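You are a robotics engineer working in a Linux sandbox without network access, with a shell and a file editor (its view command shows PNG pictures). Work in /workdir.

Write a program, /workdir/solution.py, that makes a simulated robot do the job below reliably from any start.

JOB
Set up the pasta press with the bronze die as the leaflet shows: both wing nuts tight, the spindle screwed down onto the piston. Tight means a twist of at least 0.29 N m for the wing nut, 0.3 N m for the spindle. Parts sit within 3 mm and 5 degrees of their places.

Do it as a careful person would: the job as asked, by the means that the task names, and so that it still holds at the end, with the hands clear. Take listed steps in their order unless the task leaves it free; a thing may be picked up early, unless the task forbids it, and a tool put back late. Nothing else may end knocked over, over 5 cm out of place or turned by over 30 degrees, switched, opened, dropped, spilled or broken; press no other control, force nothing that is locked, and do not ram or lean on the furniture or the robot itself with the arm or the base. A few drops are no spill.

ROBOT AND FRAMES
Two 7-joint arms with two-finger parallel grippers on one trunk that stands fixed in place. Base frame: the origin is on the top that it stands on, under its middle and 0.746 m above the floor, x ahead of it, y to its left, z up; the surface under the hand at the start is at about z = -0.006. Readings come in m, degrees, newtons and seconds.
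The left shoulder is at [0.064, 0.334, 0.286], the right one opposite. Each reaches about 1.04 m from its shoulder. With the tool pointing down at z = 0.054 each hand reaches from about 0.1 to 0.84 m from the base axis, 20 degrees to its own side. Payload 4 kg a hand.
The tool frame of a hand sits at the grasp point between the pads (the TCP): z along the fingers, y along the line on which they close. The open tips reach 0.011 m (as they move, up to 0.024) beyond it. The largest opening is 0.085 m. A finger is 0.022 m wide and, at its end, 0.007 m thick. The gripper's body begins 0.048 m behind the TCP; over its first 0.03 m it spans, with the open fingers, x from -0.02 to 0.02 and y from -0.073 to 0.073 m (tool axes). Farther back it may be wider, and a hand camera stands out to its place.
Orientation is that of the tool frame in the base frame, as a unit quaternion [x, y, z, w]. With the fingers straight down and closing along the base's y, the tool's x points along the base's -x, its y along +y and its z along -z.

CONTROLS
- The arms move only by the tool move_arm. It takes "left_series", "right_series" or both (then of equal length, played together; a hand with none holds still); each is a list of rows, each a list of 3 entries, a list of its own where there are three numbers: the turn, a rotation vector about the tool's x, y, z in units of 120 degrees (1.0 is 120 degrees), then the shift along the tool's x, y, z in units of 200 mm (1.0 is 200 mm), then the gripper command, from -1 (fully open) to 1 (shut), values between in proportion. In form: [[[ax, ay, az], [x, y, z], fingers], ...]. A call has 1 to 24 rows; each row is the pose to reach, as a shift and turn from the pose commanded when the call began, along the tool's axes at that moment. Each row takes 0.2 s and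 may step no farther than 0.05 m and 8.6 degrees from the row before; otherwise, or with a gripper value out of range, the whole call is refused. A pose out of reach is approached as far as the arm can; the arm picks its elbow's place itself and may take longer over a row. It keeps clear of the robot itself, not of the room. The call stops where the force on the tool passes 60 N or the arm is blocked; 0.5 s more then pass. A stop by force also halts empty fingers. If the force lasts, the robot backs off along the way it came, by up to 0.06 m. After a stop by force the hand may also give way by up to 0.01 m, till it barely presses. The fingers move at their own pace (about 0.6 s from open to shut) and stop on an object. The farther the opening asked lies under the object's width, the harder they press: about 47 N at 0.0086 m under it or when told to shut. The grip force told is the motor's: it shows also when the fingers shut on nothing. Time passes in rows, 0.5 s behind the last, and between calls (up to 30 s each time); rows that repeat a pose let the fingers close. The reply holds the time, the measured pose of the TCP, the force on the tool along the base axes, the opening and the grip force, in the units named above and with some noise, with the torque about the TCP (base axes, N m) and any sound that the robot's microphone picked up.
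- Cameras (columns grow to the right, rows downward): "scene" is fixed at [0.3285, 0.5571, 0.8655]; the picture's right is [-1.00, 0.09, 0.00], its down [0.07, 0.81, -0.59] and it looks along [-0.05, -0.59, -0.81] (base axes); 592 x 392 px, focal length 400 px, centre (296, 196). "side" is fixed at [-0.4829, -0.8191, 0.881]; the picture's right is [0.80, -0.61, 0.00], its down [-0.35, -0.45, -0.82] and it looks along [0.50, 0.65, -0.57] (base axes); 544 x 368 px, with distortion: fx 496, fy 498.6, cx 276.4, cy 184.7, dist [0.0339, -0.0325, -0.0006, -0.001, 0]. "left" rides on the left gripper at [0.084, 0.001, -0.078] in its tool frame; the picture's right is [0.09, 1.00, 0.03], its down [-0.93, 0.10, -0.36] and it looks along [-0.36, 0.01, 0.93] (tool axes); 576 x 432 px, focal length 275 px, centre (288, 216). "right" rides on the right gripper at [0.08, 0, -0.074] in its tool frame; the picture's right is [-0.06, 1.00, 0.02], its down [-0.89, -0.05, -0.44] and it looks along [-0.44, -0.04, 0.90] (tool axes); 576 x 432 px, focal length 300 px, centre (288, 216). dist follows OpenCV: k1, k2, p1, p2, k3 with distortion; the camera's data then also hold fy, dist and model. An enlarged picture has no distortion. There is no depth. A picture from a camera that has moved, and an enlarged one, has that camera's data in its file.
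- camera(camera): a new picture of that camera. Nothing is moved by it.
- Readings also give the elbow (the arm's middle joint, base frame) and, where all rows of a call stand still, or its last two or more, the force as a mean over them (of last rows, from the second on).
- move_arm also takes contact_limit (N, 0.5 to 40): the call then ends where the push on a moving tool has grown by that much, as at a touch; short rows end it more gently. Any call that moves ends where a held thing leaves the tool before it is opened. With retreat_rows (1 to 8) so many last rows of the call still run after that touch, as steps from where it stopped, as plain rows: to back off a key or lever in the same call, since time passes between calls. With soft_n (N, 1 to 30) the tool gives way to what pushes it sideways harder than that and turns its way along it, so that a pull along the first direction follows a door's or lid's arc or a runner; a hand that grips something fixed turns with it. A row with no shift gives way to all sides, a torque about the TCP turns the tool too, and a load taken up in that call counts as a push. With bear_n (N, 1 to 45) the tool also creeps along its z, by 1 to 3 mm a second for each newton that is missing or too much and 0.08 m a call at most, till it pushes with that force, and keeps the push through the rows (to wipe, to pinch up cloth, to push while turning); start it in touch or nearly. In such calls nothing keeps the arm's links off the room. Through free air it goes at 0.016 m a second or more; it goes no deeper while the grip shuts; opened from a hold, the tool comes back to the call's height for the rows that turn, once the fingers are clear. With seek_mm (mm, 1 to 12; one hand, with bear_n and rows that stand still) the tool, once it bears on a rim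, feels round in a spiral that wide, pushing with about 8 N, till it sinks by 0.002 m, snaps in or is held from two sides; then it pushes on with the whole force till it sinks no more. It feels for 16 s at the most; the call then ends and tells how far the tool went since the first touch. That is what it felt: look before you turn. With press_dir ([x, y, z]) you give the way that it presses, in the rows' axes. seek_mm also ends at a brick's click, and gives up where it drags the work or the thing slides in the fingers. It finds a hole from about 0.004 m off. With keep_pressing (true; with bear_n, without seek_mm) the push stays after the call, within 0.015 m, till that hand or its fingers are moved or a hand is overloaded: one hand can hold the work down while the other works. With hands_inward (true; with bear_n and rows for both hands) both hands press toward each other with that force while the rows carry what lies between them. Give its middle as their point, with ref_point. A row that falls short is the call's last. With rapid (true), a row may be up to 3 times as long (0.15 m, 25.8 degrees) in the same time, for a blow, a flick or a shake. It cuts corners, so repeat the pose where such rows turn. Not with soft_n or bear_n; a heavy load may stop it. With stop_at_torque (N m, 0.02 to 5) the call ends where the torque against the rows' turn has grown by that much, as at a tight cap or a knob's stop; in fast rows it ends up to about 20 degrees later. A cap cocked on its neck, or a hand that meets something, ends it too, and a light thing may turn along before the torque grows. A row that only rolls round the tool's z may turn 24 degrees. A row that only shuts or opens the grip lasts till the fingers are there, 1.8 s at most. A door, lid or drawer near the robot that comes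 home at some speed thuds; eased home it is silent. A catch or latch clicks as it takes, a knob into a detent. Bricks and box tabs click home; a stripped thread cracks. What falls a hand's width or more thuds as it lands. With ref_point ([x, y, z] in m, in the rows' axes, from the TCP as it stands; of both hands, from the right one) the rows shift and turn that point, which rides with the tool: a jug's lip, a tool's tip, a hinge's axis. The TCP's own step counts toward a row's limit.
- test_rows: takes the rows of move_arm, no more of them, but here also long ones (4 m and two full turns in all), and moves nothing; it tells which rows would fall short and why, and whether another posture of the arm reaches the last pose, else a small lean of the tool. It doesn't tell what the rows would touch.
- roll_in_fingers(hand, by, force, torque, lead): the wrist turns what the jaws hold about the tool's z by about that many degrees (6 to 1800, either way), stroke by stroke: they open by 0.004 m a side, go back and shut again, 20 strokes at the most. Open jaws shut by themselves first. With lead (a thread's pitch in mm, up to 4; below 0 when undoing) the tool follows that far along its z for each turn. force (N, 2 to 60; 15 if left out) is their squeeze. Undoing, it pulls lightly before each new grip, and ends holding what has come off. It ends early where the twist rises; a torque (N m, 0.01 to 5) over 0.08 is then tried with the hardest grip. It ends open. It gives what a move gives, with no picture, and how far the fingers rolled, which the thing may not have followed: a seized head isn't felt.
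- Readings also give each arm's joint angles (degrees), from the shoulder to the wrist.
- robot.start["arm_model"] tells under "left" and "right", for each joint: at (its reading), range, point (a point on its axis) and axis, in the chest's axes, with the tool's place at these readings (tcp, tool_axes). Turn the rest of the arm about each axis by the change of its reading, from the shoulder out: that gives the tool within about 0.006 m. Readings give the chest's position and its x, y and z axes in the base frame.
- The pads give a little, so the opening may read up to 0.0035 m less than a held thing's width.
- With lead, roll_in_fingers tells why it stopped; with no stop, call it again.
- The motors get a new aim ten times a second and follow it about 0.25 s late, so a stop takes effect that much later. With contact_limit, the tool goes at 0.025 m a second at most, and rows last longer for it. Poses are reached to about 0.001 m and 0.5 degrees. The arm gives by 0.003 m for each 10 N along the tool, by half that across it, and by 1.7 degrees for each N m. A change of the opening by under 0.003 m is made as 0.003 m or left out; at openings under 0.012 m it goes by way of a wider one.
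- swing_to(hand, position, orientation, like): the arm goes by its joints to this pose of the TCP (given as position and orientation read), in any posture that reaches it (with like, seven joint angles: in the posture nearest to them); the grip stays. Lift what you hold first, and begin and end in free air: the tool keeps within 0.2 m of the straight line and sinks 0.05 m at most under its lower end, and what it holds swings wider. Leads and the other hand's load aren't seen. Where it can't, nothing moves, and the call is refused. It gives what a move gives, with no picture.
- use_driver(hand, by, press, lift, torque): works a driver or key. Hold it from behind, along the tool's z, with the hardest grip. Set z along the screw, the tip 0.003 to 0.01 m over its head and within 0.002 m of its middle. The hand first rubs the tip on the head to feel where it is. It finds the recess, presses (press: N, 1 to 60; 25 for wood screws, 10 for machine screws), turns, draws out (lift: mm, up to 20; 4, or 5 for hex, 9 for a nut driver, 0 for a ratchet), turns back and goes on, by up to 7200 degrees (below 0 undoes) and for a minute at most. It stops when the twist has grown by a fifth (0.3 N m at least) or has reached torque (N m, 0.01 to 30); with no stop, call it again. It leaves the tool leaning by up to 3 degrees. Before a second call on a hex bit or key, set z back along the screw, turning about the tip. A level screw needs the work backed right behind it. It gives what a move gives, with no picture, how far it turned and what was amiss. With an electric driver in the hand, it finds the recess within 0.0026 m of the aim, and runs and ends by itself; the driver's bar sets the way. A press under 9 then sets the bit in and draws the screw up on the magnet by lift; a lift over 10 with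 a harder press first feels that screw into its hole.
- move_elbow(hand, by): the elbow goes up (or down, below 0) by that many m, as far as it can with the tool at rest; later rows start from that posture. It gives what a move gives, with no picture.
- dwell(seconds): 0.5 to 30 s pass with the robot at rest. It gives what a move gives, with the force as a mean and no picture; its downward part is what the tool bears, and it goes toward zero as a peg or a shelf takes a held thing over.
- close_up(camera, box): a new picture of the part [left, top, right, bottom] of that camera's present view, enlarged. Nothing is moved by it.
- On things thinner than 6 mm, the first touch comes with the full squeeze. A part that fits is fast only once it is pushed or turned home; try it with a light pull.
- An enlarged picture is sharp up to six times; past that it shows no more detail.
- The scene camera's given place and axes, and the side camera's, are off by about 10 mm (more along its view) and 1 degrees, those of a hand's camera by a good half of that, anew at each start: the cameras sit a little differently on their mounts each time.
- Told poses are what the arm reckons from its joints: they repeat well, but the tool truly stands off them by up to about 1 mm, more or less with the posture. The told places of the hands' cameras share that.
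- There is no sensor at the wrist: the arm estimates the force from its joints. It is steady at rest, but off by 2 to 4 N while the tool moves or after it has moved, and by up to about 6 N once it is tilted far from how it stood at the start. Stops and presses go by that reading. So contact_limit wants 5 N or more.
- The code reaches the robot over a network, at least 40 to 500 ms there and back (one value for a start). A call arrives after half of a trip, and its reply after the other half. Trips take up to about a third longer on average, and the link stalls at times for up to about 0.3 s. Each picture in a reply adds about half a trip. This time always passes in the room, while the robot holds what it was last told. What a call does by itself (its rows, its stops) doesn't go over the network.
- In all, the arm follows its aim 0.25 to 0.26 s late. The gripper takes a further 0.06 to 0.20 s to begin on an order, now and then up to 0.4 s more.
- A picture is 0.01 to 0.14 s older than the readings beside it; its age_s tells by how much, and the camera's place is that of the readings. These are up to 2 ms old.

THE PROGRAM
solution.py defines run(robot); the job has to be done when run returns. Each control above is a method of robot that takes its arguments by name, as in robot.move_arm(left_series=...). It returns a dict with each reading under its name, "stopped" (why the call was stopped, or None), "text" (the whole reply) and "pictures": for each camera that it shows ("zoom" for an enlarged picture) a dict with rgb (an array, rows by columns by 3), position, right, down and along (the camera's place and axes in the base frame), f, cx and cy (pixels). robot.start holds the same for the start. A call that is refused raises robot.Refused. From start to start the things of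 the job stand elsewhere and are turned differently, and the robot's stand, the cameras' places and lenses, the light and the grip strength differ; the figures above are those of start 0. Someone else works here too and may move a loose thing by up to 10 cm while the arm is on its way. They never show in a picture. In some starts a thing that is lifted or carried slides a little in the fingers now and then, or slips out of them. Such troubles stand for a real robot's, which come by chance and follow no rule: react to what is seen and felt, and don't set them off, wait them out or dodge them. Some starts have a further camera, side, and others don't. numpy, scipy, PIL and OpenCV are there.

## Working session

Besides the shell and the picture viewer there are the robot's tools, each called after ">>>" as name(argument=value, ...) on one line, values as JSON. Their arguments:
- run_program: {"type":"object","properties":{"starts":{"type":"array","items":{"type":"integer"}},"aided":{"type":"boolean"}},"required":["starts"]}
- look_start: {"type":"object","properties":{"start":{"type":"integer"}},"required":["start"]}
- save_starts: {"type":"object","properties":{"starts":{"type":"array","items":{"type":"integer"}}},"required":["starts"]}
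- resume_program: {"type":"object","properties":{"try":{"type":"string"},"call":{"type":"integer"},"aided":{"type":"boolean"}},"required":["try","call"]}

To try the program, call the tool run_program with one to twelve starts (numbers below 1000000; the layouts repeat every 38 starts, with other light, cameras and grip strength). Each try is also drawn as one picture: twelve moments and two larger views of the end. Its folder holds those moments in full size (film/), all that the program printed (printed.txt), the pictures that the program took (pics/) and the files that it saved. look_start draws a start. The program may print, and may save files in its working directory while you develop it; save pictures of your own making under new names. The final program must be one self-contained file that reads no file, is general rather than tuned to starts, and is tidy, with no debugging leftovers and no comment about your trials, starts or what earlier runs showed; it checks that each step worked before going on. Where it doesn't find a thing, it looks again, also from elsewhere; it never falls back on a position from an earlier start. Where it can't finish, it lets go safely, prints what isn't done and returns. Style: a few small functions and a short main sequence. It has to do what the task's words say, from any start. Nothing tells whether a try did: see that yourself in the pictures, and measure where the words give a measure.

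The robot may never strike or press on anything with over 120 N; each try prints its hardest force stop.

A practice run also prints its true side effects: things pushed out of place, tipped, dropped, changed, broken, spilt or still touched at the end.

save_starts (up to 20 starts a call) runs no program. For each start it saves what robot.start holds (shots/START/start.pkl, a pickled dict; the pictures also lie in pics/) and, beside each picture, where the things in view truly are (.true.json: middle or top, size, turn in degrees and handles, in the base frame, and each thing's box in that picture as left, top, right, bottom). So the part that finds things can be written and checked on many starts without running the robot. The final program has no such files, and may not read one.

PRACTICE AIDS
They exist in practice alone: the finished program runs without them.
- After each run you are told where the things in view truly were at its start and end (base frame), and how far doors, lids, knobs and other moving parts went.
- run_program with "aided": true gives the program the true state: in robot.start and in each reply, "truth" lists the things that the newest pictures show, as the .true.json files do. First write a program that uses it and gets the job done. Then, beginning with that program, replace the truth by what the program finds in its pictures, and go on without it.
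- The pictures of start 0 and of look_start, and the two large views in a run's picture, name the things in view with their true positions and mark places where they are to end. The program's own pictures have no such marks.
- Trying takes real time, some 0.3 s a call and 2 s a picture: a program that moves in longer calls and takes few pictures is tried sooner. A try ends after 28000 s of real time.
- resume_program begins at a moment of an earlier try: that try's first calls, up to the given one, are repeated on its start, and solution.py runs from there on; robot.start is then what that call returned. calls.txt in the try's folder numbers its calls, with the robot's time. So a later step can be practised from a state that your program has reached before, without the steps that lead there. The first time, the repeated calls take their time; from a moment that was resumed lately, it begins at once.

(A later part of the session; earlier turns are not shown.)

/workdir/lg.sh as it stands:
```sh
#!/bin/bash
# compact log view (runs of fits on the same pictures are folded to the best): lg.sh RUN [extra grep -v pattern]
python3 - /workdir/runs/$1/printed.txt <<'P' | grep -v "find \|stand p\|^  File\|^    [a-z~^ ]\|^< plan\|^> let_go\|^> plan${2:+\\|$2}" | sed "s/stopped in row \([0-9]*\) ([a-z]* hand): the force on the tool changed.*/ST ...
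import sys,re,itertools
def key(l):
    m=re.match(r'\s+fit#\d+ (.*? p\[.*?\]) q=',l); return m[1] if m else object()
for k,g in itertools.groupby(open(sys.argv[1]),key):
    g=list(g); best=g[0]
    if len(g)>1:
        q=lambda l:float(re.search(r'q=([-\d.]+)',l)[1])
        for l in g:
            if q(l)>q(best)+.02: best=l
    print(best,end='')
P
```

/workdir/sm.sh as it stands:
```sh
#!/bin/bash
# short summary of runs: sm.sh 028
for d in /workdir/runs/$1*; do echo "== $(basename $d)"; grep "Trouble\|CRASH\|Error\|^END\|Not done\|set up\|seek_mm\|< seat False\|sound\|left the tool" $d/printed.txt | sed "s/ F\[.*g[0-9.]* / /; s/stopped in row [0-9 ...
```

>>> run_program(starts=[42,52,39,41,54,55,56,57])

```text
start 42: the program ran to its end; ended at 1537 s after 893 calls; force stops 0; side effects: none; picture: runs/059_start42/film.png
truly, at the start (base frame, m): bronze die middle [0.395, 0.077, 0.004], turned -78.0 degrees; loaded barrel middle [0.28, 0.335, 0.035], turned -153.0 degrees; piston middle [0.073, 0.199, 0.015], turned -35.0 degrees; yoke middle [0.09, -0.14, 0.012], turned 88.0 degrees; wing nut middle [0.383, -0.196, 0.043], turned 125.0 degrees; wing nut middle [0.385, -0.257, 0.043], turned -23.0 degrees; spindle middle [0.334, -0.081, 0.042], turned -64.0 degrees; steel ribbon die middle [0.394, 0.267, 0.004], turned -120.0 degrees; parts block middle [0.38, -0.186, 0.018], turned -72.0 degrees; leaflet middle [0.593, 0.011, 0.123], turned -88.0 degrees
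truly, at the end (base frame, m): bronze die middle [0.281, 0.099, 0.055], turned -96.0 degrees; loaded barrel middle [0.281, 0.1, 0.092], turned -171.0 degrees; piston middle [0.282, 0.1, 0.124], turned -8.0 degrees; yoke middle [0.281, 0.099, 0.145], turned 87.0 degrees; wing nut middle [0.284, 0.155, 0.154], turned -144.0 degrees; wing nut middle [0.278, 0.043, 0.153], turned -6.0 degrees; spindle middle [0.281, 0.099, 0.188], turned 149.0 degrees; flour bag middle [0.613, -0.322, 0.088]; flour bag middle [0.613, -0.461, 0.088]; parts block middle [0.38, -0.186, 0.018], turned -72.0 degrees

start 52: the program ran to its end; ended at 2273 s after 1109 calls; force stops 0; side effects: none; picture: runs/059_start52/film.png
truly, at the start (base frame, m): bronze die middle [0.039, 0.154, 0.006], turned 167.0 degrees; loaded barrel middle [0.112, -0.005, 0.035], turned -112.0 degrees; piston middle [0.162, 0.111, 0.016], turned 172.0 degrees; yoke middle [0.169, -0.122, 0.014], turned -70.0 degrees; wing nut middle [0.328, -0.188, 0.042], turned -69.0 degrees; wing nut middle [0.294, -0.263, 0.042], turned -56.0 degrees; spindle middle [0.333, 0.133, 0.01], turned -166.0 degrees; parts block middle [0.323, -0.191, 0.019], turned -116.0 degrees; leaflet middle [0.553, 0.136, 0.132], turned -79.0 degrees; steel ribbon die middle [0.309, 0.253, 0.006], turned -64.0 degrees
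truly, at the end (base frame, m): bronze die middle [0.24, 0.017, 0.054], turned 126.0 degrees; loaded barrel middle [0.24, 0.017, 0.088], turned -152.0 degrees; piston middle [0.24, 0.017, 0.119], turned 145.0 degrees; yoke middle [0.239, 0.017, 0.138], turned -85.0 degrees; wing nut middle [0.235, 0.07, 0.146], turned 106.0 degrees; wing nut middle [0.244, -0.036, 0.146], turned 7.0 degrees; spindle middle [0.239, 0.017, 0.179], turned 44.0 degrees; flour bag middle [0.646, -0.371, 0.105]; flour bag middle [0.679, -0.507, 0.105]; steel ribbon die middle [0.309, 0.253, 0.006], turned -64.0 degrees; parts block middle [0.323, -0.191, 0.019], turned -116.0 degrees

start 39: the program ran to its end; ended at 1452 s after 840 calls; force stops 0; side effects: none; picture: runs/059_start39/film.png
truly, at the start (base frame, m): bronze die middle [0.419, -0.081, 0.006], turned 151.0 degrees; loaded barrel middle [0.399, 0.246, 0.037], turned -69.0 degrees; piston middle [0.156, -0.075, 0.017], turned -129.0 degrees; yoke middle [0.047, -0.136, 0.014], turned 173.0 degrees; wing nut middle [0.269, -0.396, 0.045], turned 45.0 degrees; wing nut middle [0.267, -0.447, 0.045], turned -50.0 degrees; spindle middle [0.383, -0.299, 0.044], turned -92.0 degrees; flour bag middle [0.583, -0.535, 0.104], turned -62.0 degrees; parts block middle [0.276, -0.362, 0.02], turned -94.0 degrees; leaflet middle [0.601, -0.046, 0.136], turned -101.0 degrees; flour bag middle [0.58, -0.698, 0.104], turned -133.0 degrees; steel ribbon die middle [0.338, 0.076, 0.006], turned -89.0 degrees
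truly, at the end (base frame, m): loaded barrel middle [0.278, -0.071, 0.095], turned -120.0 degrees; piston middle [0.278, -0.072, 0.127], turned -120.0 degrees; yoke middle [0.279, -0.071, 0.149], turned 84.0 degrees; wing nut middle [0.284, -0.014, 0.157], turned -148.0 degrees; wing nut middle [0.272, -0.128, 0.157], turned -142.0 degrees; spindle middle [0.279, -0.071, 0.192], turned -179.0 degrees; flour bag middle [0.583, -0.535, 0.104], turned -62.0 degrees; flour bag middle [0.58, -0.698, 0.104], turned -133.0 degrees; parts block middle [0.276, -0.362, 0.02], turned -94.0 degrees

start 41: the program ran to its end; ended at 1848 s after 963 calls; force stops 0; side effects: none; picture: runs/059_start41/film.png
truly, at the start (base frame, m): bronze die middle [0.214, 0.377, 0.0], turned 8.0 degrees; loaded barrel middle [0.344, 0.187, 0.029], turned 168.0 degrees; piston middle [0.43, 0.34, 0.01], turned 29.0 degrees; yoke middle [0.058, -0.134, 0.007], turned 164.0 degrees; wing nut middle [0.34, -0.152, 0.036], turned 151.0 degrees; wing nut middle [0.329, -0.232, 0.036], turned -33.0 degrees; spindle middle [0.318, 0.096, 0.004], turned -131.0 degrees; leaflet middle [0.561, -0.024, 0.133], turned -93.0 degrees; parts block middle [0.343, -0.16, 0.013], turned -92.0 degrees; steel ribbon die middle [0.333, 0.303, 0.0], turned -130.0 degrees
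truly, at the end (base frame, m): bronze die middle [0.229, 0.072, 0.048], turned 5.0 degrees; loaded barrel middle [0.229, 0.072, 0.082], turned 136.0 degrees; piston middle [0.23, 0.071, 0.112], turned -33.0 degrees; yoke middle [0.23, 0.072, 0.131], turned 87.0 degrees; wing nut middle [0.232, 0.125, 0.139], turned -129.0 degrees; wing nut middle [0.227, 0.02, 0.139], turned -12.0 degrees; spindle middle [0.23, 0.072, 0.172], turned -175.0 degrees; flour bag middle [0.584, -0.351, 0.098]; flour bag middle [0.551, -0.526, 0.098]; parts block middle [0.343, -0.16, 0.013], turned -92.0 degrees; steel ribbon die middle [0.333, 0.303, 0.0], turned -130.0 degrees

start 54: the program ran to its end; ended at 2000 s after 922 calls; force stops 0; side effects: none; picture: runs/059_start54/film.png
truly, at the start (base frame, m): bronze die middle [0.226, 0.265, 0.003], turned 132.0 degrees; loaded barrel middle [0.475, 0.365, 0.033], turned 138.0 degrees; piston middle [0.337, -0.045, 0.014], turned 21.0 degrees; yoke middle [0.4, -0.008, 0.011], turned 101.0 degrees; wing nut middle [0.401, -0.224, 0.04], turned -90.0 degrees; wing nut middle [0.382, -0.262, 0.04], turned -9.0 degrees; spindle middle [0.167, -0.183, 0.007], turned -135.0 degrees; parts block middle [0.382, -0.222, 0.017], turned -82.0 degrees; leaflet middle [0.586, 0.076, 0.139], turned -94.0 degrees; steel ribbon die middle [0.393, 0.185, 0.003], turned -83.0 degrees; flour bag middle [0.624, -0.409, 0.102]
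truly, at the end (base frame, m): bronze die middle [0.265, 0.035, 0.052], turned 96.0 degrees; loaded barrel middle [0.265, 0.035, 0.086], turned 88.0 degrees; piston middle [0.265, 0.036, 0.116], turned 61.0 degrees; yoke middle [0.266, 0.035, 0.136], turned 85.0 degrees; wing nut middle [0.27, 0.087, 0.144], turned -16.0 degrees; wing nut middle [0.26, -0.018, 0.144], turned 115.0 degrees; spindle middle [0.266, 0.035, 0.176], turned 45.0 degrees; flour bag middle [0.624, -0.409, 0.102]; flour bag middle [0.582, -0.565, 0.102]; parts block middle [0.382, -0.222, 0.017], turned -82.0 degrees

start 55: the program ran to its end; ended at 1764 s after 1017 calls; force stops 0; side effects: none; picture: runs/059_start55/film.png
truly, at the start (base frame, m): bronze die middle [0.534, 0.292, -0.002], turned 165.0 degrees; loaded barrel middle [0.274, 0.154, 0.029], turned -12.0 degrees; piston middle [0.343, 0.194, 0.009], turned -78.0 degrees; yoke middle [0.205, -0.371, 0.006], turned 112.0 degrees; wing nut middle [0.367, -0.289, 0.037], turned -86.0 degrees; wing nut middle [0.38, -0.364, 0.037], turned 161.0 degrees; spindle middle [0.511, -0.358, 0.002], turned -144.0 degrees; parts block middle [0.371, -0.301, 0.012], turned -96.0 degrees; leaflet middle [0.588, -0.018, 0.122], turned -103.0 degrees; flour bag middle [0.678, -0.462, 0.091]; steel ribbon die middle [0.404, 0.105, -0.002], turned -131.0 degrees
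truly, at the end (base frame, m): bronze die middle [0.298, -0.087, 0.049], turned 122.0 degrees; loaded barrel middle [0.299, -0.088, 0.086], turned -41.0 degrees; piston middle [0.299, -0.088, 0.118], turned -108.0 degrees; yoke middle [0.299, -0.087, 0.139], turned 91.0 degrees; wing nut middle [0.297, -0.03, 0.148], turned -158.0 degrees; wing nut middle [0.299, -0.143, 0.148], turned -28.0 degrees; spindle middle [0.299, -0.087, 0.182], turned -168.0 degrees; flour bag middle [0.649, -0.612, 0.091]; flour bag middle [0.678, -0.462, 0.091]; parts block middle [0.371, -0.301, 0.012], turned -96.0 degrees

start 56: the program ran to its end; ended at 1791 s after 928 calls; force stops 0; side effects: none; picture: runs/059_start56/film.png
truly, at the start (base frame, m): bronze die middle [0.179, -0.07, 0.005], turned -135.0 degrees; loaded barrel middle [0.163, 0.077, 0.034], turned -53.0 degrees; piston middle [0.1, 0.178, 0.015], turned -77.0 degrees; yoke middle [0.178, -0.198, 0.012], turned 55.0 degrees; wing nut middle [0.283, -0.283, 0.041], turned -104.0 degrees; wing nut middle [0.331, -0.335, 0.041], turned 64.0 degrees; spindle middle [0.4, -0.067, 0.009], turned -114.0 degrees; leaflet middle [0.59, -0.022, 0.141], turned -100.0 degrees; parts block middle [0.294, -0.276, 0.018], turned -74.0 degrees; steel ribbon die middle [0.338, 0.16, 0.005], turned -63.0 degrees; flour bag middle [0.619, -0.444, 0.095], turned -115.0 degrees
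truly, at the end (base frame, m): bronze die middle [0.278, 0.001, 0.053], turned -51.0 degrees; loaded barrel middle [0.278, 0.001, 0.088], turned -74.0 degrees; piston middle [0.279, 0.002, 0.118], turned -71.0 degrees; yoke middle [0.279, 0.001, 0.138], turned 84.0 degrees; wing nut middle [0.273, -0.052, 0.146], turned 131.0 degrees; wing nut middle [0.284, 0.054, 0.146], turned 165.0 degrees; spindle middle [0.279, 0.001, 0.179], turned -20.0 degrees; flour bag middle [0.619, -0.444, 0.095], turned -115.0 degrees; flour bag middle [0.596, -0.614, 0.095], turned -117.0 degrees; parts block middle [0.294, -0.276, 0.018], turned -74.0 degrees

start 57: the program ran to its end; ended at 1834 s after 1036 calls; force stops 0; side effects: none; picture: runs/059_start57/film.png
truly, at the start (base frame, m): bronze die middle [0.198, 0.289, 0.003], turned 161.0 degrees; loaded barrel middle [0.232, 0.404, 0.032], turned -104.0 degrees; piston middle [0.339, 0.353, 0.013], turned -12.0 degrees; yoke middle [0.156, -0.177, 0.01], turned -152.0 degrees; wing nut middle [0.398, -0.213, 0.039], turned 41.0 degrees; wing nut middle [0.385, -0.295, 0.039], turned 131.0 degrees; spindle middle [0.169, 0.165, 0.006], turned 43.0 degrees; leaflet middle [0.55, 0.152, 0.134], turned -87.0 degrees; steel ribbon die middle [0.385, 0.297, 0.003], turned -44.0 degrees; parts block middle [0.408, -0.212, 0.016], turned -96.0 degrees
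truly, at the end (base frame, m): bronze die middle [0.278, 0.091, 0.051], turned 135.0 degrees; loaded barrel middle [0.278, 0.091, 0.085], turned 49.0 degrees; piston middle [0.278, 0.091, 0.116], turned -54.0 degrees; yoke middle [0.279, 0.091, 0.136], turned -87.0 degrees; wing nut middle [0.275, 0.144, 0.144], turned 22.0 degrees; wing nut middle [0.281, 0.038, 0.144], turned -81.0 degrees; spindle middle [0.279, 0.091, 0.177], turned 172.0 degrees; parts block middle [0.408, -0.212, 0.016], turned -96.0 degrees; flour bag middle [0.663, -0.306, 0.092]; flour bag middle [0.667, -0.481, 0.092]
```

```bash
cd /workdir; cp -r src /tmp/src_bak_059; ./sm.sh 059; ls runs/059_start42; tail -c 3500 runs/059_start42/printed.txt | tr -s ' '
```

```text
== 059_start39
The press is set up.
END c840 t1452 r1545 cpu192 mem325
6.15 2.49 0.70 0.29 5.97 2.41 0.62 -0.29 0.27 0.06 11.74 3.68 1.04 0.44 
bronze die [ 0.4 -0.5 51.2] 0.1;barrel [-0.9 -0.6 56.1] 0.2;piston [ -1. -0.3 108.1] 0.2;yoke [ -0.4 -0.9 132.8] 0.0;wing nut [ 55.7 -0.6 144.6] 0.0;wing nut [-56.3 -0.7 144.4] 0.0;spindle [ -0.4 -0.9 145.3] 0.0;
== 059_start41
Trouble: the spindle is no longer where it was
   c748 t1411 l {} [326.2 87.8 144.1 yaw -41.8 tilt 166.2] left the tool; the commanded pose is now the  
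Trouble: the left arm stopped:  the held thing left the tool; the commanded pose is now the measured one
The press is set up.
END c963 t1848 r1979 cpu279 mem327
4.78 2.34 0.71 0.65 0.38 4.69 2.50 0.68 0.49 -0.46 0.39 0.14 11.93 4.10 1.19 0.51 
bronze die [-0. -0.5 51.4] 0.1;barrel [-0.5 -0.4 56.4] 0.1;piston [ -1.2 -0.4 108.5] 0.1;yoke [ -0.2 -0.6 132.9] 0.1;wing nut [ 56. 0. 145.] 0.0;wing nut [-56.4 -0.2 144.3] 0.0;spindle [ -0.3 -0.7 145.4] 0.0;
== 059_start42
The press is set up.
END c893 t1537 r1559 cpu176 mem329
6.71 2.58 0.74 0.70 0.17 6.82 2.70 0.70 0.34 -0.35 0.13 0.11 12.42 3.99 0.80 0.82 
bronze die [-0.3 -0.2 50.9] 0.2;barrel [ 0.8 0.1 55.8] 0.1;piston [ 0.4 -0.8 107.9] 0.1;yoke [ 0.1 -0.4 131.7] 0.2;wing nut [ 55.9 -0.3 144.4] 0.0;wing nut [-55.8 0.2 143.7] 0.0;spindle [ 0. -0.4 144.5] 0.0;
== 059_start52
   c221 t368 r {} [162.5 110.7 83.4 yaw 90.2 tilt 179.8] left the tool; the commanded pose is now the 
Trouble: the right arm stopped:  the held thing left the tool; the commanded pose is now the measured one
   c306 t518 l {} [169.2 -120.8 188.7 yaw -70.5 tilt 179.6] left the tool; the commanded pose is now the  {'heard': 'thud'}
Trouble: the left arm stopped:  the held thing left the tool; the commanded pose is now the measured one
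   c338 t576 l {} [175.5 -121.0 145.3 yaw -70.8 tilt 179.7] left the tool; the commanded pose is now the  
Trouble: the left arm stopped:  the held thing left the tool; the commanded pose is now the measured one
   c372 t637 l {} [190.2 -118.3 211.0 yaw -81.0 tilt 179.9] left the tool; the commanded pose is now the  {'heard': 'thud'}
Trouble: the left arm stopped:  the held thing left the tool; the commanded pose is now the measured one
Trouble: the spindle is no longer where it was
   c929 t1886 r {} [421.6 -10.6 69.1 yaw 136.4 tilt 149.3] left the tool; the commanded pose is now the 
Trouble: the right arm stopped:  the held thing left the tool; the commanded pose is now the measured one
The press is set up.
END c1109 t2273 r2216 cpu251 mem326
5.87 2.93 0.82 0.56 5.99 2.83 0.84 0.50 -0.30 0.50 0.21 10.87 3.85 1.05 0.60 
bronze die [-0. -0.4 51.3] 0.4;barrel [-0.7 -0.2 56.4] 0.2;piston [ 0.7 -1.5 108.6] 0.1;yoke [ -0.2 -0.3 132.7] 0.2;wing nut [ 56.2 0.3 145. ] 0.0;wing nut [-56.2 -0. 144.4] 0.0;spindle [ -0.3 -0.2 145.4] 0.0;
== 059_start54
Trouble: the spindle is no longer where it was
The press is set up.
END c922 t2000 r1995 cpu187 mem325
6.98 2.91 1.08 0.48 6.67 3.16 0.96 0.64 0.18 -0.32 0.39 0.11 15.13 5.26 1.31 0.86 
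bronze die [ 0.3 -0.3 51.3] 0.2;barrel [-0.5 0.2 55.6] 0.1;piston [ 1.1 -0.3 107.9] 0.3;yoke [ 0.5 -0.5 131.6] 0.4;wing nut [ 56. 0.1 144.1] 0.0;wing nut [-56.3 0.2 144. ] 0.0;spindle [ 0.1 -0.6 144.5] 0.0;
== 059_start55
   c140 t184 l {} [534.3 291.2 59.5 yaw -0.2 tilt 179.6] left the tool; the commanded pose is now the  
Trouble: the left arm stopped:  the held thing left the tool; the commanded pose is now the measured one
   c164 t213 l {} [533.3 290.7 196.2 yaw 0.1 tilt 179.8] left the tool; the commanded pose is now the  {'heard': 'thud'}
Trouble: the left arm stopped:  the held thing left the tool; the commanded pose is now the measured one
   c224 t298 r {} [273.9 153.8 109.0 yaw 60.2 tilt 179.7] left the tool; the commanded pose is now the 
Trouble: the right arm stopped:  the held thing left the tool; the commanded pose is now the measured one
Trouble: the barrel is no longer where it was
The press is set up.
END c1017 t1764 r1841 cpu208 mem334
5.90 2.60 0.73 0.27 6.20 2.59 0.51 -0.34 0.36 -0.09 15.89 4.66 0.85 0.89 
bronze die [-0.2 -0.4 51.2] 0.0;barrel [-0.3 0.3 56. ] 0.2;piston [ -1.6 -0.6 108. ] 0.4;yoke [ 0.1 -0.5 132.1] 0.1;wing nut [ 55.9 0.1 144.3] 0.0;wing nut [-56.2 0.3 143.9] 0.0;spindle [ 0.1 -0.5 144.9] 0.0;
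== 059_start56
Trouble: the piston is no longer where it was
The press is set up.
END c928 t1791 r1808 cpu221 mem338
5.29 2.48 0.82 0.55 5.39 2.51 0.70 0.59 -0.46 0.44 -0.04 14.23 4.61 1.29 0.59 
bronze die [-0.8 -0.1 51.6] 0.2;barrel [ 0.6 -0.3 56.3] 0.1;piston [ 0.6 1. 108. ] 0.5;yoke [ 0. -0.5 132. ] 0.2;wing nut [ 55.8 0.2 144.1] 0.0;wing nut [-56.2 0.3 143.9] 0.0;spindle [ -0.2 -0.5 144.6] 0.0;
== 059_start57
Trouble: the bronze die is no longer where it was
The press is set up.
END c1036 t1834 r1996 cpu259 mem341
7.14 3.15 0.70 0.76 0.12 7.01 3.10 0.70 0.71 0.12 -0.38 0.24 0.37 13.95 4.74 1.17 0.44 
bronze die [ 0.2 -0.3 51.2] 0.3;barrel [-0. 0.6 56. ] 0.2;piston [ -0.2 0.1 108. ] 0.5;yoke [ 0.6 -0.5 132.7] 0.4;wing nut [ 56.3 -0.4 145.4] 0.0;wing nut [-56. -0.5 144.5] 0.0;spindle [ 0.3 -0.5 145.2] 0.0;
calls.txt
film
film.png
log.pkl
pics
printed.txt
solution.py
 fit#646 spindle p[118, 119] q=0.52 [281.5 98.9 142.3 yaw 73.8 tilt 0.0] moved [ 0. -0.1 0.2] s=1.012
 fit#647 spindle p[118, 119] q=0.51 [281.5 99.0 142.3 yaw 87.1 tilt 0.0] moved [ 0. -0. 0.2] s=1.012
 fit#648 spindle p[118, 119] q=0.52 [281.5 99.0 142.3 yaw 103.8 tilt 0.0] moved [ 0. -0. 0.2] s=1.012
 fit#649 spindle p[118, 119] q=0.52 [281.5 99.0 142.3 yaw 111.0 tilt 0.0] moved [ 0. -0. 0.2] s=1.012
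 fit#650 spindle p[118, 119] q=0.58 [281.5 99.0 142.3 yaw 128.6 tilt 0.0] moved [ 0. -0. 0.2] s=1.012
 fit#651 spindle p[118, 119] q=0.58 [281.5 99.0 142.3 yaw 135.1 tilt 0.0] moved [ 0. -0. 0.2] s=1.012
< gauge 0.00082
> recover c889 t1521 r1549 
The press is set up.
BUILT bronze die [-0.3 -0.2 50.9] 0.2
BUILT barrel [ 0.8 0.1 55.8] 0.1
BUILT piston [ 0.4 -0.8 107.9] 0.1
BUILT yoke [ 0.1 -0.4 131.7] 0.2
BUILT wing nut [ 55.9 -0.3 144.4] 0.0
BUILT wing nut [-55.8 0.2 143.7] 0.0
BUILT spindle [ 0. -0.4 144.5] 0.0
END c893 t1537 r1559 cpu176 mem329
 
```

View /workdir/runs/059_start52/film.png

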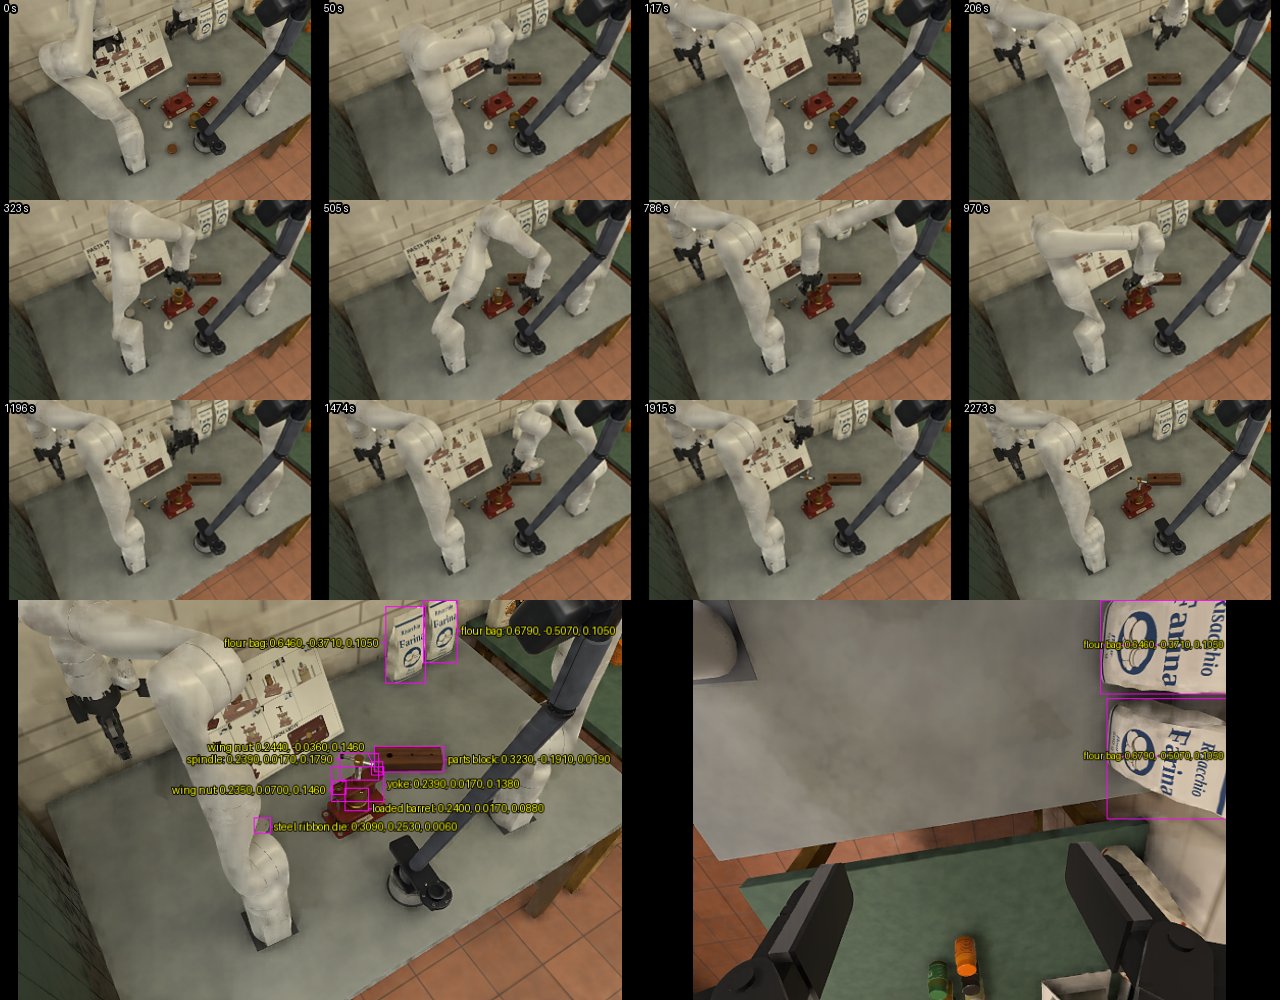

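```bash
cd /workdir && cat > mg.py <<'E'
import sys,re,glob,itertools,collections
R=collections.defaultdict(list)
for f in sorted(sum([glob.glob(f'runs/{a}*/printed.txt') for a in sys.argv[1:]],[])):
    ctx=None
    def key(l):
        m=re.match(r'\s+fit#\d+ (.*?) (p\[.*?\]) q=',l); return (m[1],m[2]) if m else object()
    for k,g in itertools.groupby(open(f),key):
        g=list(g)
        if not isinstance(k,tuple):
            if g[0].startswith('> '): ctx=g[0].split()[1]
            continue
        q=max((float(re.search(r'q=([-\d.]+)',l)[1]),l.split()[0]) for l in g)
        R[ctx,k[0]].append((q[0],f.split('/')[1].replace('_start','_'),q[1]))
for k,v in sorted(R.items(),key=str):
    v.sort(); print(k,len(v),'med',v[len(v)//2][0],'|',' '.join(f'{a}:{b}:{c[3:]}' for a,b,c in v[:5]))
E
python3 mg.py 059 053 043
```

```text
('gauge', 'spindle') 80 med 0.89 | 0.84:059_52:#895 0.85:043_49:#1038 0.86:043_49:#1020 0.86:043_50:#817 0.86:043_53:#721
('gauge', 'wing nut') 230 med 0.84 | 0.79:053_51:#557 0.79:053_51:#729 0.8:053_38:#537 0.8:053_51:#722 0.8:059_41:#425
('gauge', 'yoke') 310 med 0.87 | 0.72:059_56:#739 0.75:053_40:#664 0.75:059_39:#892 0.76:059_55:#715 0.77:059_57:#1029
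('let_go', 'barrel') 51 med 0.55 | 0.2:043_49:#355 0.21:043_45:#403 0.23:043_49:#316 0.24:043_49:#337 0.24:043_49:#346
('let_go', 'bronze die') 23 med 0.95 | 0.94:053_42:#134 0.94:053_44:#134 0.94:059_42:#134 0.94:059_56:#98 0.94:059_57:#365
('let_go', 'piston') 22 med 0.82 | 0.78:059_54:#182 0.79:043_46:#305 0.8:053_46:#275 0.8:059_55:#119 0.8:059_57:#411
('let_go', 'spindle') 66 med 0.55 | 0.29:043_49:#877 0.29:043_49:#898 0.29:043_49:#919 0.29:043_53:#602 0.32:043_49:#888
('let_go', 'wing nut') 71 med 0.83 | 0.0:053_44:#764 0.2:053_44:#728 0.21:053_44:#755 0.22:053_44:#717 0.24:053_44:#737
('let_go', 'yoke') 27 med 0.89 | 0.2:053_42:#210 0.3:053_44:#381 0.32:053_44:#389 0.34:053_44:#386 0.72:053_44:#356
('pick', 'barrel') 139 med 0.9 | -0.02:053_46:#226 0.02:059_55:#79 0.62:043_49:#394 0.67:043_49:#402 0.7:043_48:#388
('pick', 'bronze die') 90 med 0.93 | 0.04:053_38:#175 0.05:059_57:#349 0.89:053_40:#94 0.89:053_52:#103 0.89:059_52:#103
('pick', 'piston') 83 med 0.83 | 0.02:059_56:#118 0.05:043_53:#118 0.67:059_42:#157 0.68:043_46:#292 0.68:053_46:#262
('pick', 'spindle') 154 med 0.84 | 0.06:053_47:#593 0.68:059_52:#633 0.68:059_56:#514 0.7:059_56:#502 0.7:059_57:#809
('pick', 'wing nut') 143 med 0.88 | 0.76:053_47:#258 0.81:053_44:#788 0.82:043_46:#407 0.83:043_43:#245 0.83:043_46:#402
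('pick', 'yoke') 95 med 0.88 | 0.81:059_39:#410 0.81:059_42:#182 0.82:043_50:#212 0.82:053_42:#182 0.82:059_57:#423
('put_down', 'barrel') 18 med 0.89 | 0.64:043_49:#395 0.73:043_48:#392 0.73:043_49:#398 0.79:043_48:#389 0.85:043_45:#314
('put_down', 'bronze die') 4 med 0.91 | 0.89:053_38:#187 0.91:053_38:#184 0.91:059_41:#91 0.91:059_41:#94
('put_down', 'piston') 2 med 0.79 | 0.79:053_44:#169 0.79:053_44:#172
('put_down', 'spindle') 58 med 0.83 | 0.58:059_56:#522 0.64:059_52:#650 0.66:059_52:#657 0.66:059_57:#831 0.67:059_52:#669
('put_down', 'wing nut') 14 med 0.86 | 0.0:053_44:#515 0.12:053_44:#520 0.82:053_46:#365 0.85:043_46:#419 0.85:053_46:#356
('put_down', 'yoke') 8 med 0.85 | 0.82:053_44:#342 0.83:053_44:#333 0.84:059_55:#147 0.85:053_40:#160 0.85:053_40:#169
('recover', 'barrel') 218 med 0.32 | 0.05:043_47:#219 0.16:043_47:#568 0.16:043_49:#214 0.17:043_47:#321 0.18:043_45:#246
('recover', 'bronze die') 19 med 0.95 | 0.24:043_48:#249 0.45:043_48:#248 0.94:043_47:#197 0.94:053_38:#176 0.95:053_52:#225
('recover', 'piston') 6 med 0.87 | 0.79:043_53:#119 0.83:043_48:#421 0.84:053_44:#158 0.87:043_48:#415 0.87:059_56:#119
('recover', 'spindle') 57 med 0.44 | 0.0:059_41:#535 0.16:059_41:#666 0.18:059_41:#648 0.18:059_41:#672 0.19:059_41:#660
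('recover', 'stand') 2 med 0.83 | 0.77:043_47:#5 0.83:043_47:#8
('recover', 'wing nut') 176 med 0.31 | 0.0:043_47:#188 0.0:043_47:#191 0.13:043_46:#1543 0.13:043_46:#904 0.14:043_46:#1300
('recover', 'yoke') 148 med 0.32 | 0.0:053_42:#252 0.2:053_42:#420 0.21:053_42:#1044 0.21:053_42:#744 0.24:053_42:#1047
('seat', 'barrel') 48 med 0.91 | 0.7:043_49:#407 0.75:053_46:#245 0.87:053_44:#140 0.87:059_39:#368 0.88:059_39:#371
('seat', 'bronze die') 47 med 0.92 | 0.88:059_41:#102 0.88:059_55:#64 0.89:043_46:#253 0.89:043_47:#205 0.89:043_53:#91
('seat', 'piston') 44 med 0.78 | 0.73:043_46:#295 0.75:043_46:#298 0.75:043_50:#190 0.75:043_53:#127 0.75:053_51:#385
('seat', 'spindle') 40 med 0.85 | 0.76:053_40:#592 0.77:053_40:#583 0.82:043_43:#581 0.82:053_44:#1236 0.82:053_44:#1245
('seat', 'stand') 152 med 0.81 | 0.0:053_38:#433 0.62:053_40:#210 0.63:059_52:#249 0.65:059_39:#435 0.66:059_55:#189
('seat', 'wing nut') 82 med 0.85 | 0.79:053_47:#269 0.81:053_40:#254 0.81:053_44:#807 0.81:053_47:#261 0.81:053_51:#481
('seat', 'yoke') 44 med 0.84 | 0.79:053_44:#457 0.8:053_44:#466 0.81:043_43:#191 0.81:043_43:#200 0.81:053_42:#191
(None, 'stand') 47 med 0.82 | 0.54:043_47:#2 0.77:053_40:#2 0.78:043_53:#2 0.78:053_38:#2 0.78:053_47:#0
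(None, 'wing nut') 380 med 0.33 | 0.0:043_48:#104 0.0:043_48:#218 0.0:043_48:#221 0.0:043_48:#99 0.0:053_38:#164
```

```bash
cd /workdir && ./lg.sh 059_start41 | awk '/install .*spindle/{f=1} f' | grep -v " cl \[" | head -70
```

```text
> install c704 t1308 r1339 spindle
> pick c709 t1308 r1371 spindle[352.7 72.4 0.2 y-126.0 t85.5] grasp left w14 [0.0 18.4 45.5 y-90.0 t80.0]
 fit#513 spindle p[107] q=0.71 [351.3 70.6 -1.1 y-127.7 t83.1] moved [-0.7 -1.8 2.4]
Trouble: the spindle is no longer where it was
> recover c714 t1338 r1379 
 fit#521 spindle p[108, 109] q=0.59 [348.3 68.2 1.1 y-131.2 t86.2] moved [ 0.1 -0.4 1. ]
 fit#533 spindle p[110] q=0.00 [161.8 75.8 -6.7 y172.0 t0.0] moved [0. 0. 0.]
 fit#537 spindle p[108, 109] q=0.53 [300.9 118.9 79.3 y48.1 t173.4] moved [ 4. -0.2 1.8]
 fit#545 spindle p[111] q=0.57 [294.9 121.4 78.2 y46.7 t176.8] moved [1.7 2.4 0.6]
 fit#555 spindle p[108, 109] q=0.57 [302.4 120.1 79.3 y-131.6 t172.1] moved [4. 1.1 1.8]
 fit#572 spindle p[112] q=0.41 [294.9 122.9 77.8 y143.5 t176.0] moved [0.2 3.9 0.2]
 fit#582 spindle p[108, 109] q=0.44 [301.1 120.9 76.9 y-37.1 t174.2] moved [ 2.8 1.9 -0.6]
 fit#590 spindle p[113] q=0.42 [294.7 122.5 77.7 y-36.3 t176.3] moved [-0. 3.5 0. ]
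> install c730 t1356 r1419 spindle
> pick c735 t1356 r1456 spindle[348.3 68.2 1.1 y-131.2 t86.2] grasp left w14 [2.7 18.2 45.5 y-98.3 t80.0]
 fit#599 spindle p[114] q=0.76 [348.4 68.6 0.5 y-130.9 t85.7] moved [ 0.2 0.5 -0.7]
 fit#608 spindle p[115] q=0.75 [348.3 68.9 0.2 y-130.9 t85.6] moved [-0.1 0.3 -0.3]
 fit#617 spindle p[116] q=0.77 [358.5 59.3 39.4 y-130.9 t85.3] moved [ 0.2 0.5 -0.9]
> put_down c746 t1408 r1473 [98.5 -150.0 0.2 y90.7 t85.5]
 c748 t1411 l {} [326.2 87.8 144.1 y-41.8 t166.2] F[-0.3, -0.6, -0.4] T[0.02, -0.09, -0.03] w3.5 g0.1 stopped in row 3 (left hand): the held thing left the tool; the comm
 SHORT c748 left want [142.3 -150.0 47.8 y179.8 t166.1] is [326.2 87.8 144.1 y-41.8 t166.2] q[ 72. 34. 45. 105. -23. 66. 24.] model[ 42. 29. 0. 104. -0. 62. -0.] F[-0.3 -
Trouble: the left arm stopped: stopped in row 3 (left hand): the held thing left the tool; the commanded pose is now the measured one
> recover c748 t1411 r1476 
 fit#626 spindle p[117, 118] q=0.59 [370.4 40.1 5.4 y-124.5 t89.1] moved [2.9 0.8 5.2]
 fit#648 spindle p[119] q=0.18 [185.6 -21.7 76.5 y157.1 t166.2] moved [ 6.3 -2.8 -1. ]
 fit#653 spindle p[117, 118] q=0.17 [182.0 -22.2 77.2 y-18.7 t173.6] moved [ 6.4 -4.9 -0.5]
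 fit#666 spindle p[120] q=0.16 [183.9 -22.0 76.8 y-27.3 t168.3] moved [ 4.6 -4.7 -0.7]
 fit#672 spindle p[117, 118] q=0.18 [184.8 -21.4 77.1 y-163.8 t172.1] moved [ 5.5 -4.1 -0.4]
 fit#688 spindle p[121] q=0.23 [172.6 -10.6 77.7 y-163.9 t178.5] moved [0.6 6.6 0.2]
> install c761 t1426 r1512 spindle
> pick c766 t1426 r1543 spindle[370.4 40.1 5.4 y-124.5 t89.1] grasp left w14 [2.3 18.6 48.8 y-96.9 t90.0]
 fit#690 spindle p[122] q=0.72 [369.4 39.7 2.2 y-124.9 t86.7] moved [-0.8 -0.4 0.4]
 fit#698 spindle p[123] q=0.71 [367.5 37.9 0.6 y-126.8 t85.7] moved [-1.8 -1.8 -1.6]
 fit#707 spindle p[124] q=0.75 [367.0 37.9 40.4 y-127.0 t85.9] moved [-0.4 -0.3 -0. ]
> put_down c777 t1474 r1560 [116.5 -106.5 0.2 y45.5 t85.5]
 fit#716 spindle p[125] q=0.69 [114.0 -105.0 24.8 y45.3 t88.6] moved [-1.9 1.8 -0.1]
 fit#725 spindle p[126] q=0.71 [116.1 -106.3 6.2 y45.7 t86.3] moved [-0.5 0.2 1.3]
< let_go spindle[115.9 -106.5 1.0 y45.7 t86.3]
 fit#734 spindle p[127, 128] q=0.65 [115.1 -106.9 0.5 y45.8 t86.3] moved [2.6 2.3 0.3]
 fit#752 spindle p[129] q=0.49 [167.5 -159.4 76.3 y-131.6 t179.5] moved [-1.5 0.3 -1.4]
 fit#762 spindle p[127, 128] q=0.44 [172.4 -160.3 78.6 y47.4 t177.8] moved [ 1.3 -0.6 1.1]
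 fit#770 spindle p[130] q=0.48 [166.9 -159.7 76.2 y48.3 t179.5] moved [-0.6 -0.1 -1.5]
> pick c799 t1505 r1609 spindle[115.1 -106.9 0.5 y45.8 t86.3] grasp left w14 [2.7 17.8 52.9 y-98.7 t125.0]
 fit#779 spindle p[131] q=0.85 [114.8 -106.3 0.3 y45.8 t86.1] moved [-0.3 0.5 -0.1]
 fit#788 spindle p[132] q=0.85 [114.8 -106.6 0.6 y45.7 t86.1] moved [-0. -0.2 0.3]
 fit#797 spindle p[133] q=0.84 [114.9 -106.3 40.9 y45.8 t86.2] moved [-0. -0.3 0.4]
> put_down c810 t1534 r1624 [160.0 -150.0 -6.7 y-51.3 t0.0]
 fit#806 spindle p[134] q=0.87 [159.1 -149.6 18.0 y-51.5 t0.3] moved [-0.8 0.4 0.1]
 fit#815 spindle p[135] q=0.85 [159.8 -150.2 -1.9 y-51.5 t0.4] moved [ 0.6 -0.2 0. ]
< let_go spindle[160.0 -150.5 -7.0 y-51.4 t0.5]
> pick c819 t1549 r1640 spindle[160.0 -150.5 -7.0 y-51.4 t0.5] grasp left w24 [0.0 -0.0 90.6 y-0.0 t180.0]
 fit#824 spindle p[136] q=0.89 [158.5 -150.7 -7.5 y-51.5 t0.5] moved [-1.5 -0.2 -0.5]
 fit#827 spindle p[137] q=0.91 [158.6 -150.5 -7.6 y-51.5 t0.5] moved [ 0. 0.2 -0.1]
 fit#830 spindle p[138] q=0.89 [159.3 -150.7 32.3 y-51.6 t0.7] moved [ 0.5 0.7 -0.1]
> seat c831 t1568 r1654 [228.9 72.6 146.1 y72.5 t0.0]
 fit#839 spindle p[139] q=0.88 [228.2 72.7 171.3 y72.2 t0.2] moved [-0.5 -0. 0.7]
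 fit#848 spindle p[140] q=0.88 [228.6 71.7 150.8 y72.6 t0.3] moved [ 0.4 -0.3 -0.4]
 c841 t1589 l {'bear_n': 9, 'stop_at_torque': 0.4} [230.0 72.4 231.0 y-114.6 t179.0] F[0.9, 3.8, 6.2] T[0.01, -0.21, 0.07] w24.4 g40.1 
 c842 t1592 l {'bear_n': 9, 'stop_at_torque': 0.4} [229.8 71.8 230.3 y167.7 t179.2] F[4.4, 4.4, 6.7] T[-0.16, -0.17, 0.02] w24.4 g40.4 
< seat True
< let_go spindle[231.4 71.9 140.1 y167.6 t0.5]
 fit#858 spindle p[142, 143] q=0.88 [229.5 72.3 140.8 y168.9 t0.1] moved [-1.9 0.4 0.7]
> tighten c857 t1614 r1711 6
> run_down c857 t1614 r1711 6
> gauge c857 t1614 r1711 spindle[229.5 72.3 140.8 y168.9 t0.1]
 fit#867 yoke p[144, 145] q=0.88 [229.3 72.3 117.2 y87.3 t0.2] moved [ 0.1 -0.1 -0.6]
 fit#870 spindle p[144, 145] q=0.89 [229.5 72.2 140.4 y168.9 t0.1] moved [ 0.1 -0.2 -0.4]
< gauge 0.01193
> wind c867 t1631 r1727 spindle[229.5 72.2 140.4 y168.9 t0.1] 737.57754 15 0.40000
 c874 t1654 l b0.4} [229.5 72.2 229.4 y168.4 t179.9] F[-0.6, -1.1, 4.6] T[0.3, -0.03, 0.02] w24.4 g39.3 
```

```bash
cd /workdir && for d in runs/059_*; do echo $d; grep "stop_at_torque': 0.8}" $d/printed.txt | grep "torque grew" | sed "s/.*\(c[0-9]*\) t[0-9]* \([lr]\) {\(.\{8\}\).*T\[\(.*\)\] w\([0-9.]*\) g\([0-9.]*\).*torque grew/\1 \2 \3 T[\4] g\6 grew/" | cut -c1-100; done
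```

```text
runs/059_start39
c650 r 'bear_n' T[0.03, -0.34, 0.39] g44.1 grew by the amount asked; the commanded pose is 
c651 r 'stop_at T[0.04, -0.23, 0.49] g44.4 grew by the amount asked; the commanded pose is  
c684 r 'bear_n' T[-0.08, -0.2, 0.45] g49.8 grew by the amount asked; the commanded pose is 
c685 r 'stop_at T[0.03, -0.02, 0.34] g50.0 grew by the amount asked; the commanded pose is  
c823 r 'bear_n' T[-0.07, -0.29, 0.47] g47.0 grew by the amount asked; the commanded pose is 
c824 r 'stop_at T[0.01, -0.19, 0.41] g46.2 grew by the amount asked; the commanded pose is  
runs/059_start41
c654 l 'bear_n' T[-0.12, -0.32, 0.61] g42.3 grew by the amount asked; the commanded pose is  
c655 l 'stop_at T[-0.02, -0.22, 0.77] g42.7 grew by the amount asked; the commanded pose is  
c690 l 'bear_n' T[-0.14, 0.0, 1.11] g41.3 grew by the amount asked; the commanded pose is  
c691 l 'stop_at T[-0.16, -0.09, 1.32] g45.5 grew by the amount asked; the commanded pose is n 
c946 l 'bear_n' T[0.05, 0.09, 0.1] g40.6 grew by the amount asked; the commanded pose is  
c947 l 'stop_at T[0.06, -0.06, 0.21] g40.8 grew by the amount asked; the commanded pose is n 
runs/059_start42
c680 l 'bear_n' T[0.05, -0.01, -0.17] g70.0 grew by the amount asked; the commanded pose is n 
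c687 l 'bear_n' T[0.09, 0.3, -0.19] g72.7 grew by the amount asked; the commanded pose is n 
c688 l 'stop_at T[0.08, -0.16, 0.17] g73.8 grew by the amount asked; the commanded pose is n 
c727 l 'bear_n' T[-0.05, 0.3, -0.31] g72.0 grew by the amount asked; the commanded pose is n 
c728 l 'stop_at T[-0.47, 0.58, 0.31] g70.9 grew by the amount asked; the commanded pose is n 
c875 l 'bear_n' T[-0.09, 0.18, 0.11] g75.1 grew by the amount asked; the commanded pose is n 
c876 l 'stop_at T[-0.14, 0.16, 0.24] g74.9 grew by the amount asked; the commanded pose is n 
runs/059_start52
c781 r 'bear_n' T[-0.16, 0.22, 0.39] g64.2 grew by the amount asked; the commanded pose is 
c782 r 'stop_at T[-0.34, 0.04, 0.22] g63.4 grew by the amount asked; the commanded pose is  
c824 l 'bear_n' T[0.2, 0.32, 0.54] g69.0 grew by the amount asked; the commanded pose is  
c825 l 'stop_at T[0.28, 0.05, 0.44] g68.7 grew by the amount asked; the commanded pose is n 
c1091 l 'bear_n' T[0.02, 0.01, 0.16] g72.0 grew by the amount asked; the commanded pose is  
c1092 l 'stop_at T[0.03, 0.04, -0.09] g71.7 grew by the amount asked; the commanded pose is n 
runs/059_start54
c648 r 'bear_n' T[-0.61, 0.21, 0.42] g71.5 grew by the amount asked; the commanded pose is 
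c655 r 'bear_n' T[-0.17, 0.16, 0.55] g71.5 grew by the amount asked; the commanded pose is  
c656 r 'stop_at T[-0.08, 0.5, 0.6] g72.3 grew by the amount asked; the commanded pose is 
c697 l 'bear_n' T[-0.12, 0.23, 0.03] g74.2 grew by the amount asked; the commanded pose is  
c698 l 'stop_at T[0.04, 0.67, 0.28] g74.4 grew by the amount asked; the commanded pose is n 
c905 l 'bear_n' T[-0.13, 0.46, 0.21] g83.5 grew by the amount asked; the commanded pose is  
c906 l 'stop_at T[-0.06, 0.53, 0.2] g83.5 grew by the amount asked; the commanded pose is n 
runs/059_start55
c743 r 'bear_n' T[0.15, -0.11, 0.01] g73.5 grew by the amount asked; the commanded pose is 
c744 r 'stop_at T[0.11, -0.26, 0.29] g73.7 grew by the amount asked; the commanded pose is  
c784 r 'bear_n' T[0.21, -0.21, 0.78] g73.7 grew by the amount asked; the commanded pose is  
c785 r 'stop_at T[-0.08, 0.24, 0.78] g73.5 grew by the amount asked; the commanded pose is  
c1000 r 'bear_n' T[0.01, -0.08, 0.12] g73.0 grew by the amount asked; the commanded pose is 
c1001 r 'stop_at T[-0.07, -0.07, 0.23] g72.8 grew by the amount asked; the commanded pose is  
runs/059_start56
c644 r 'bear_n' T[0.21, -0.44, 0.04] g48.7 grew by the amount asked; the commanded pose is 
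c645 r 'stop_at T[0.06, -0.51, 0.35] g49.8 grew by the amount asked; the commanded pose is  
c687 l 'bear_n' T[-0.03, 0.31, 0.16] g50.5 grew by the amount asked; the commanded pose is  
c688 l 'stop_at T[-0.42, 0.13, 0.35] g50.4 grew by the amount asked; the commanded pose is n 
c909 l 'bear_n' T[-0.48, 0.13, 0.24] g52.0 grew by the amount asked; the commanded pose is  
c910 l 'stop_at T[-0.27, 0.09, 0.22] g51.9 grew by the amount asked; the commanded pose is n 
runs/059_start57
c742 l 'bear_n' T[-0.56, 0.02, 0.71] g34.7 grew by the amount asked; the commanded pose is  
c749 l 'bear_n' T[-0.45, -0.32, 0.86] g33.8 grew by the amount asked; the commanded pose is n 
c750 l 'stop_at T[-0.47, -0.23, 0.8] g34.7 grew by the amount asked; the commanded pose is n 
c788 l 'bear_n' T[0.08, 0.25, 0.31] g30.3 grew by the amount asked; the commanded pose is n 
c789 l 'stop_at T[-0.07, 0.04, 0.6] g30.8 grew by the amount asked; the commanded pose is n 
c1018 l 'bear_n' T[-0.22, 0.48, 0.45] g34.1 grew by the amount asked; the commanded pose is  
c1019 l 'stop_at T[-0.39, 0.53, 0.34] g34.6 grew by the amount asked; the commanded pose is n 
```

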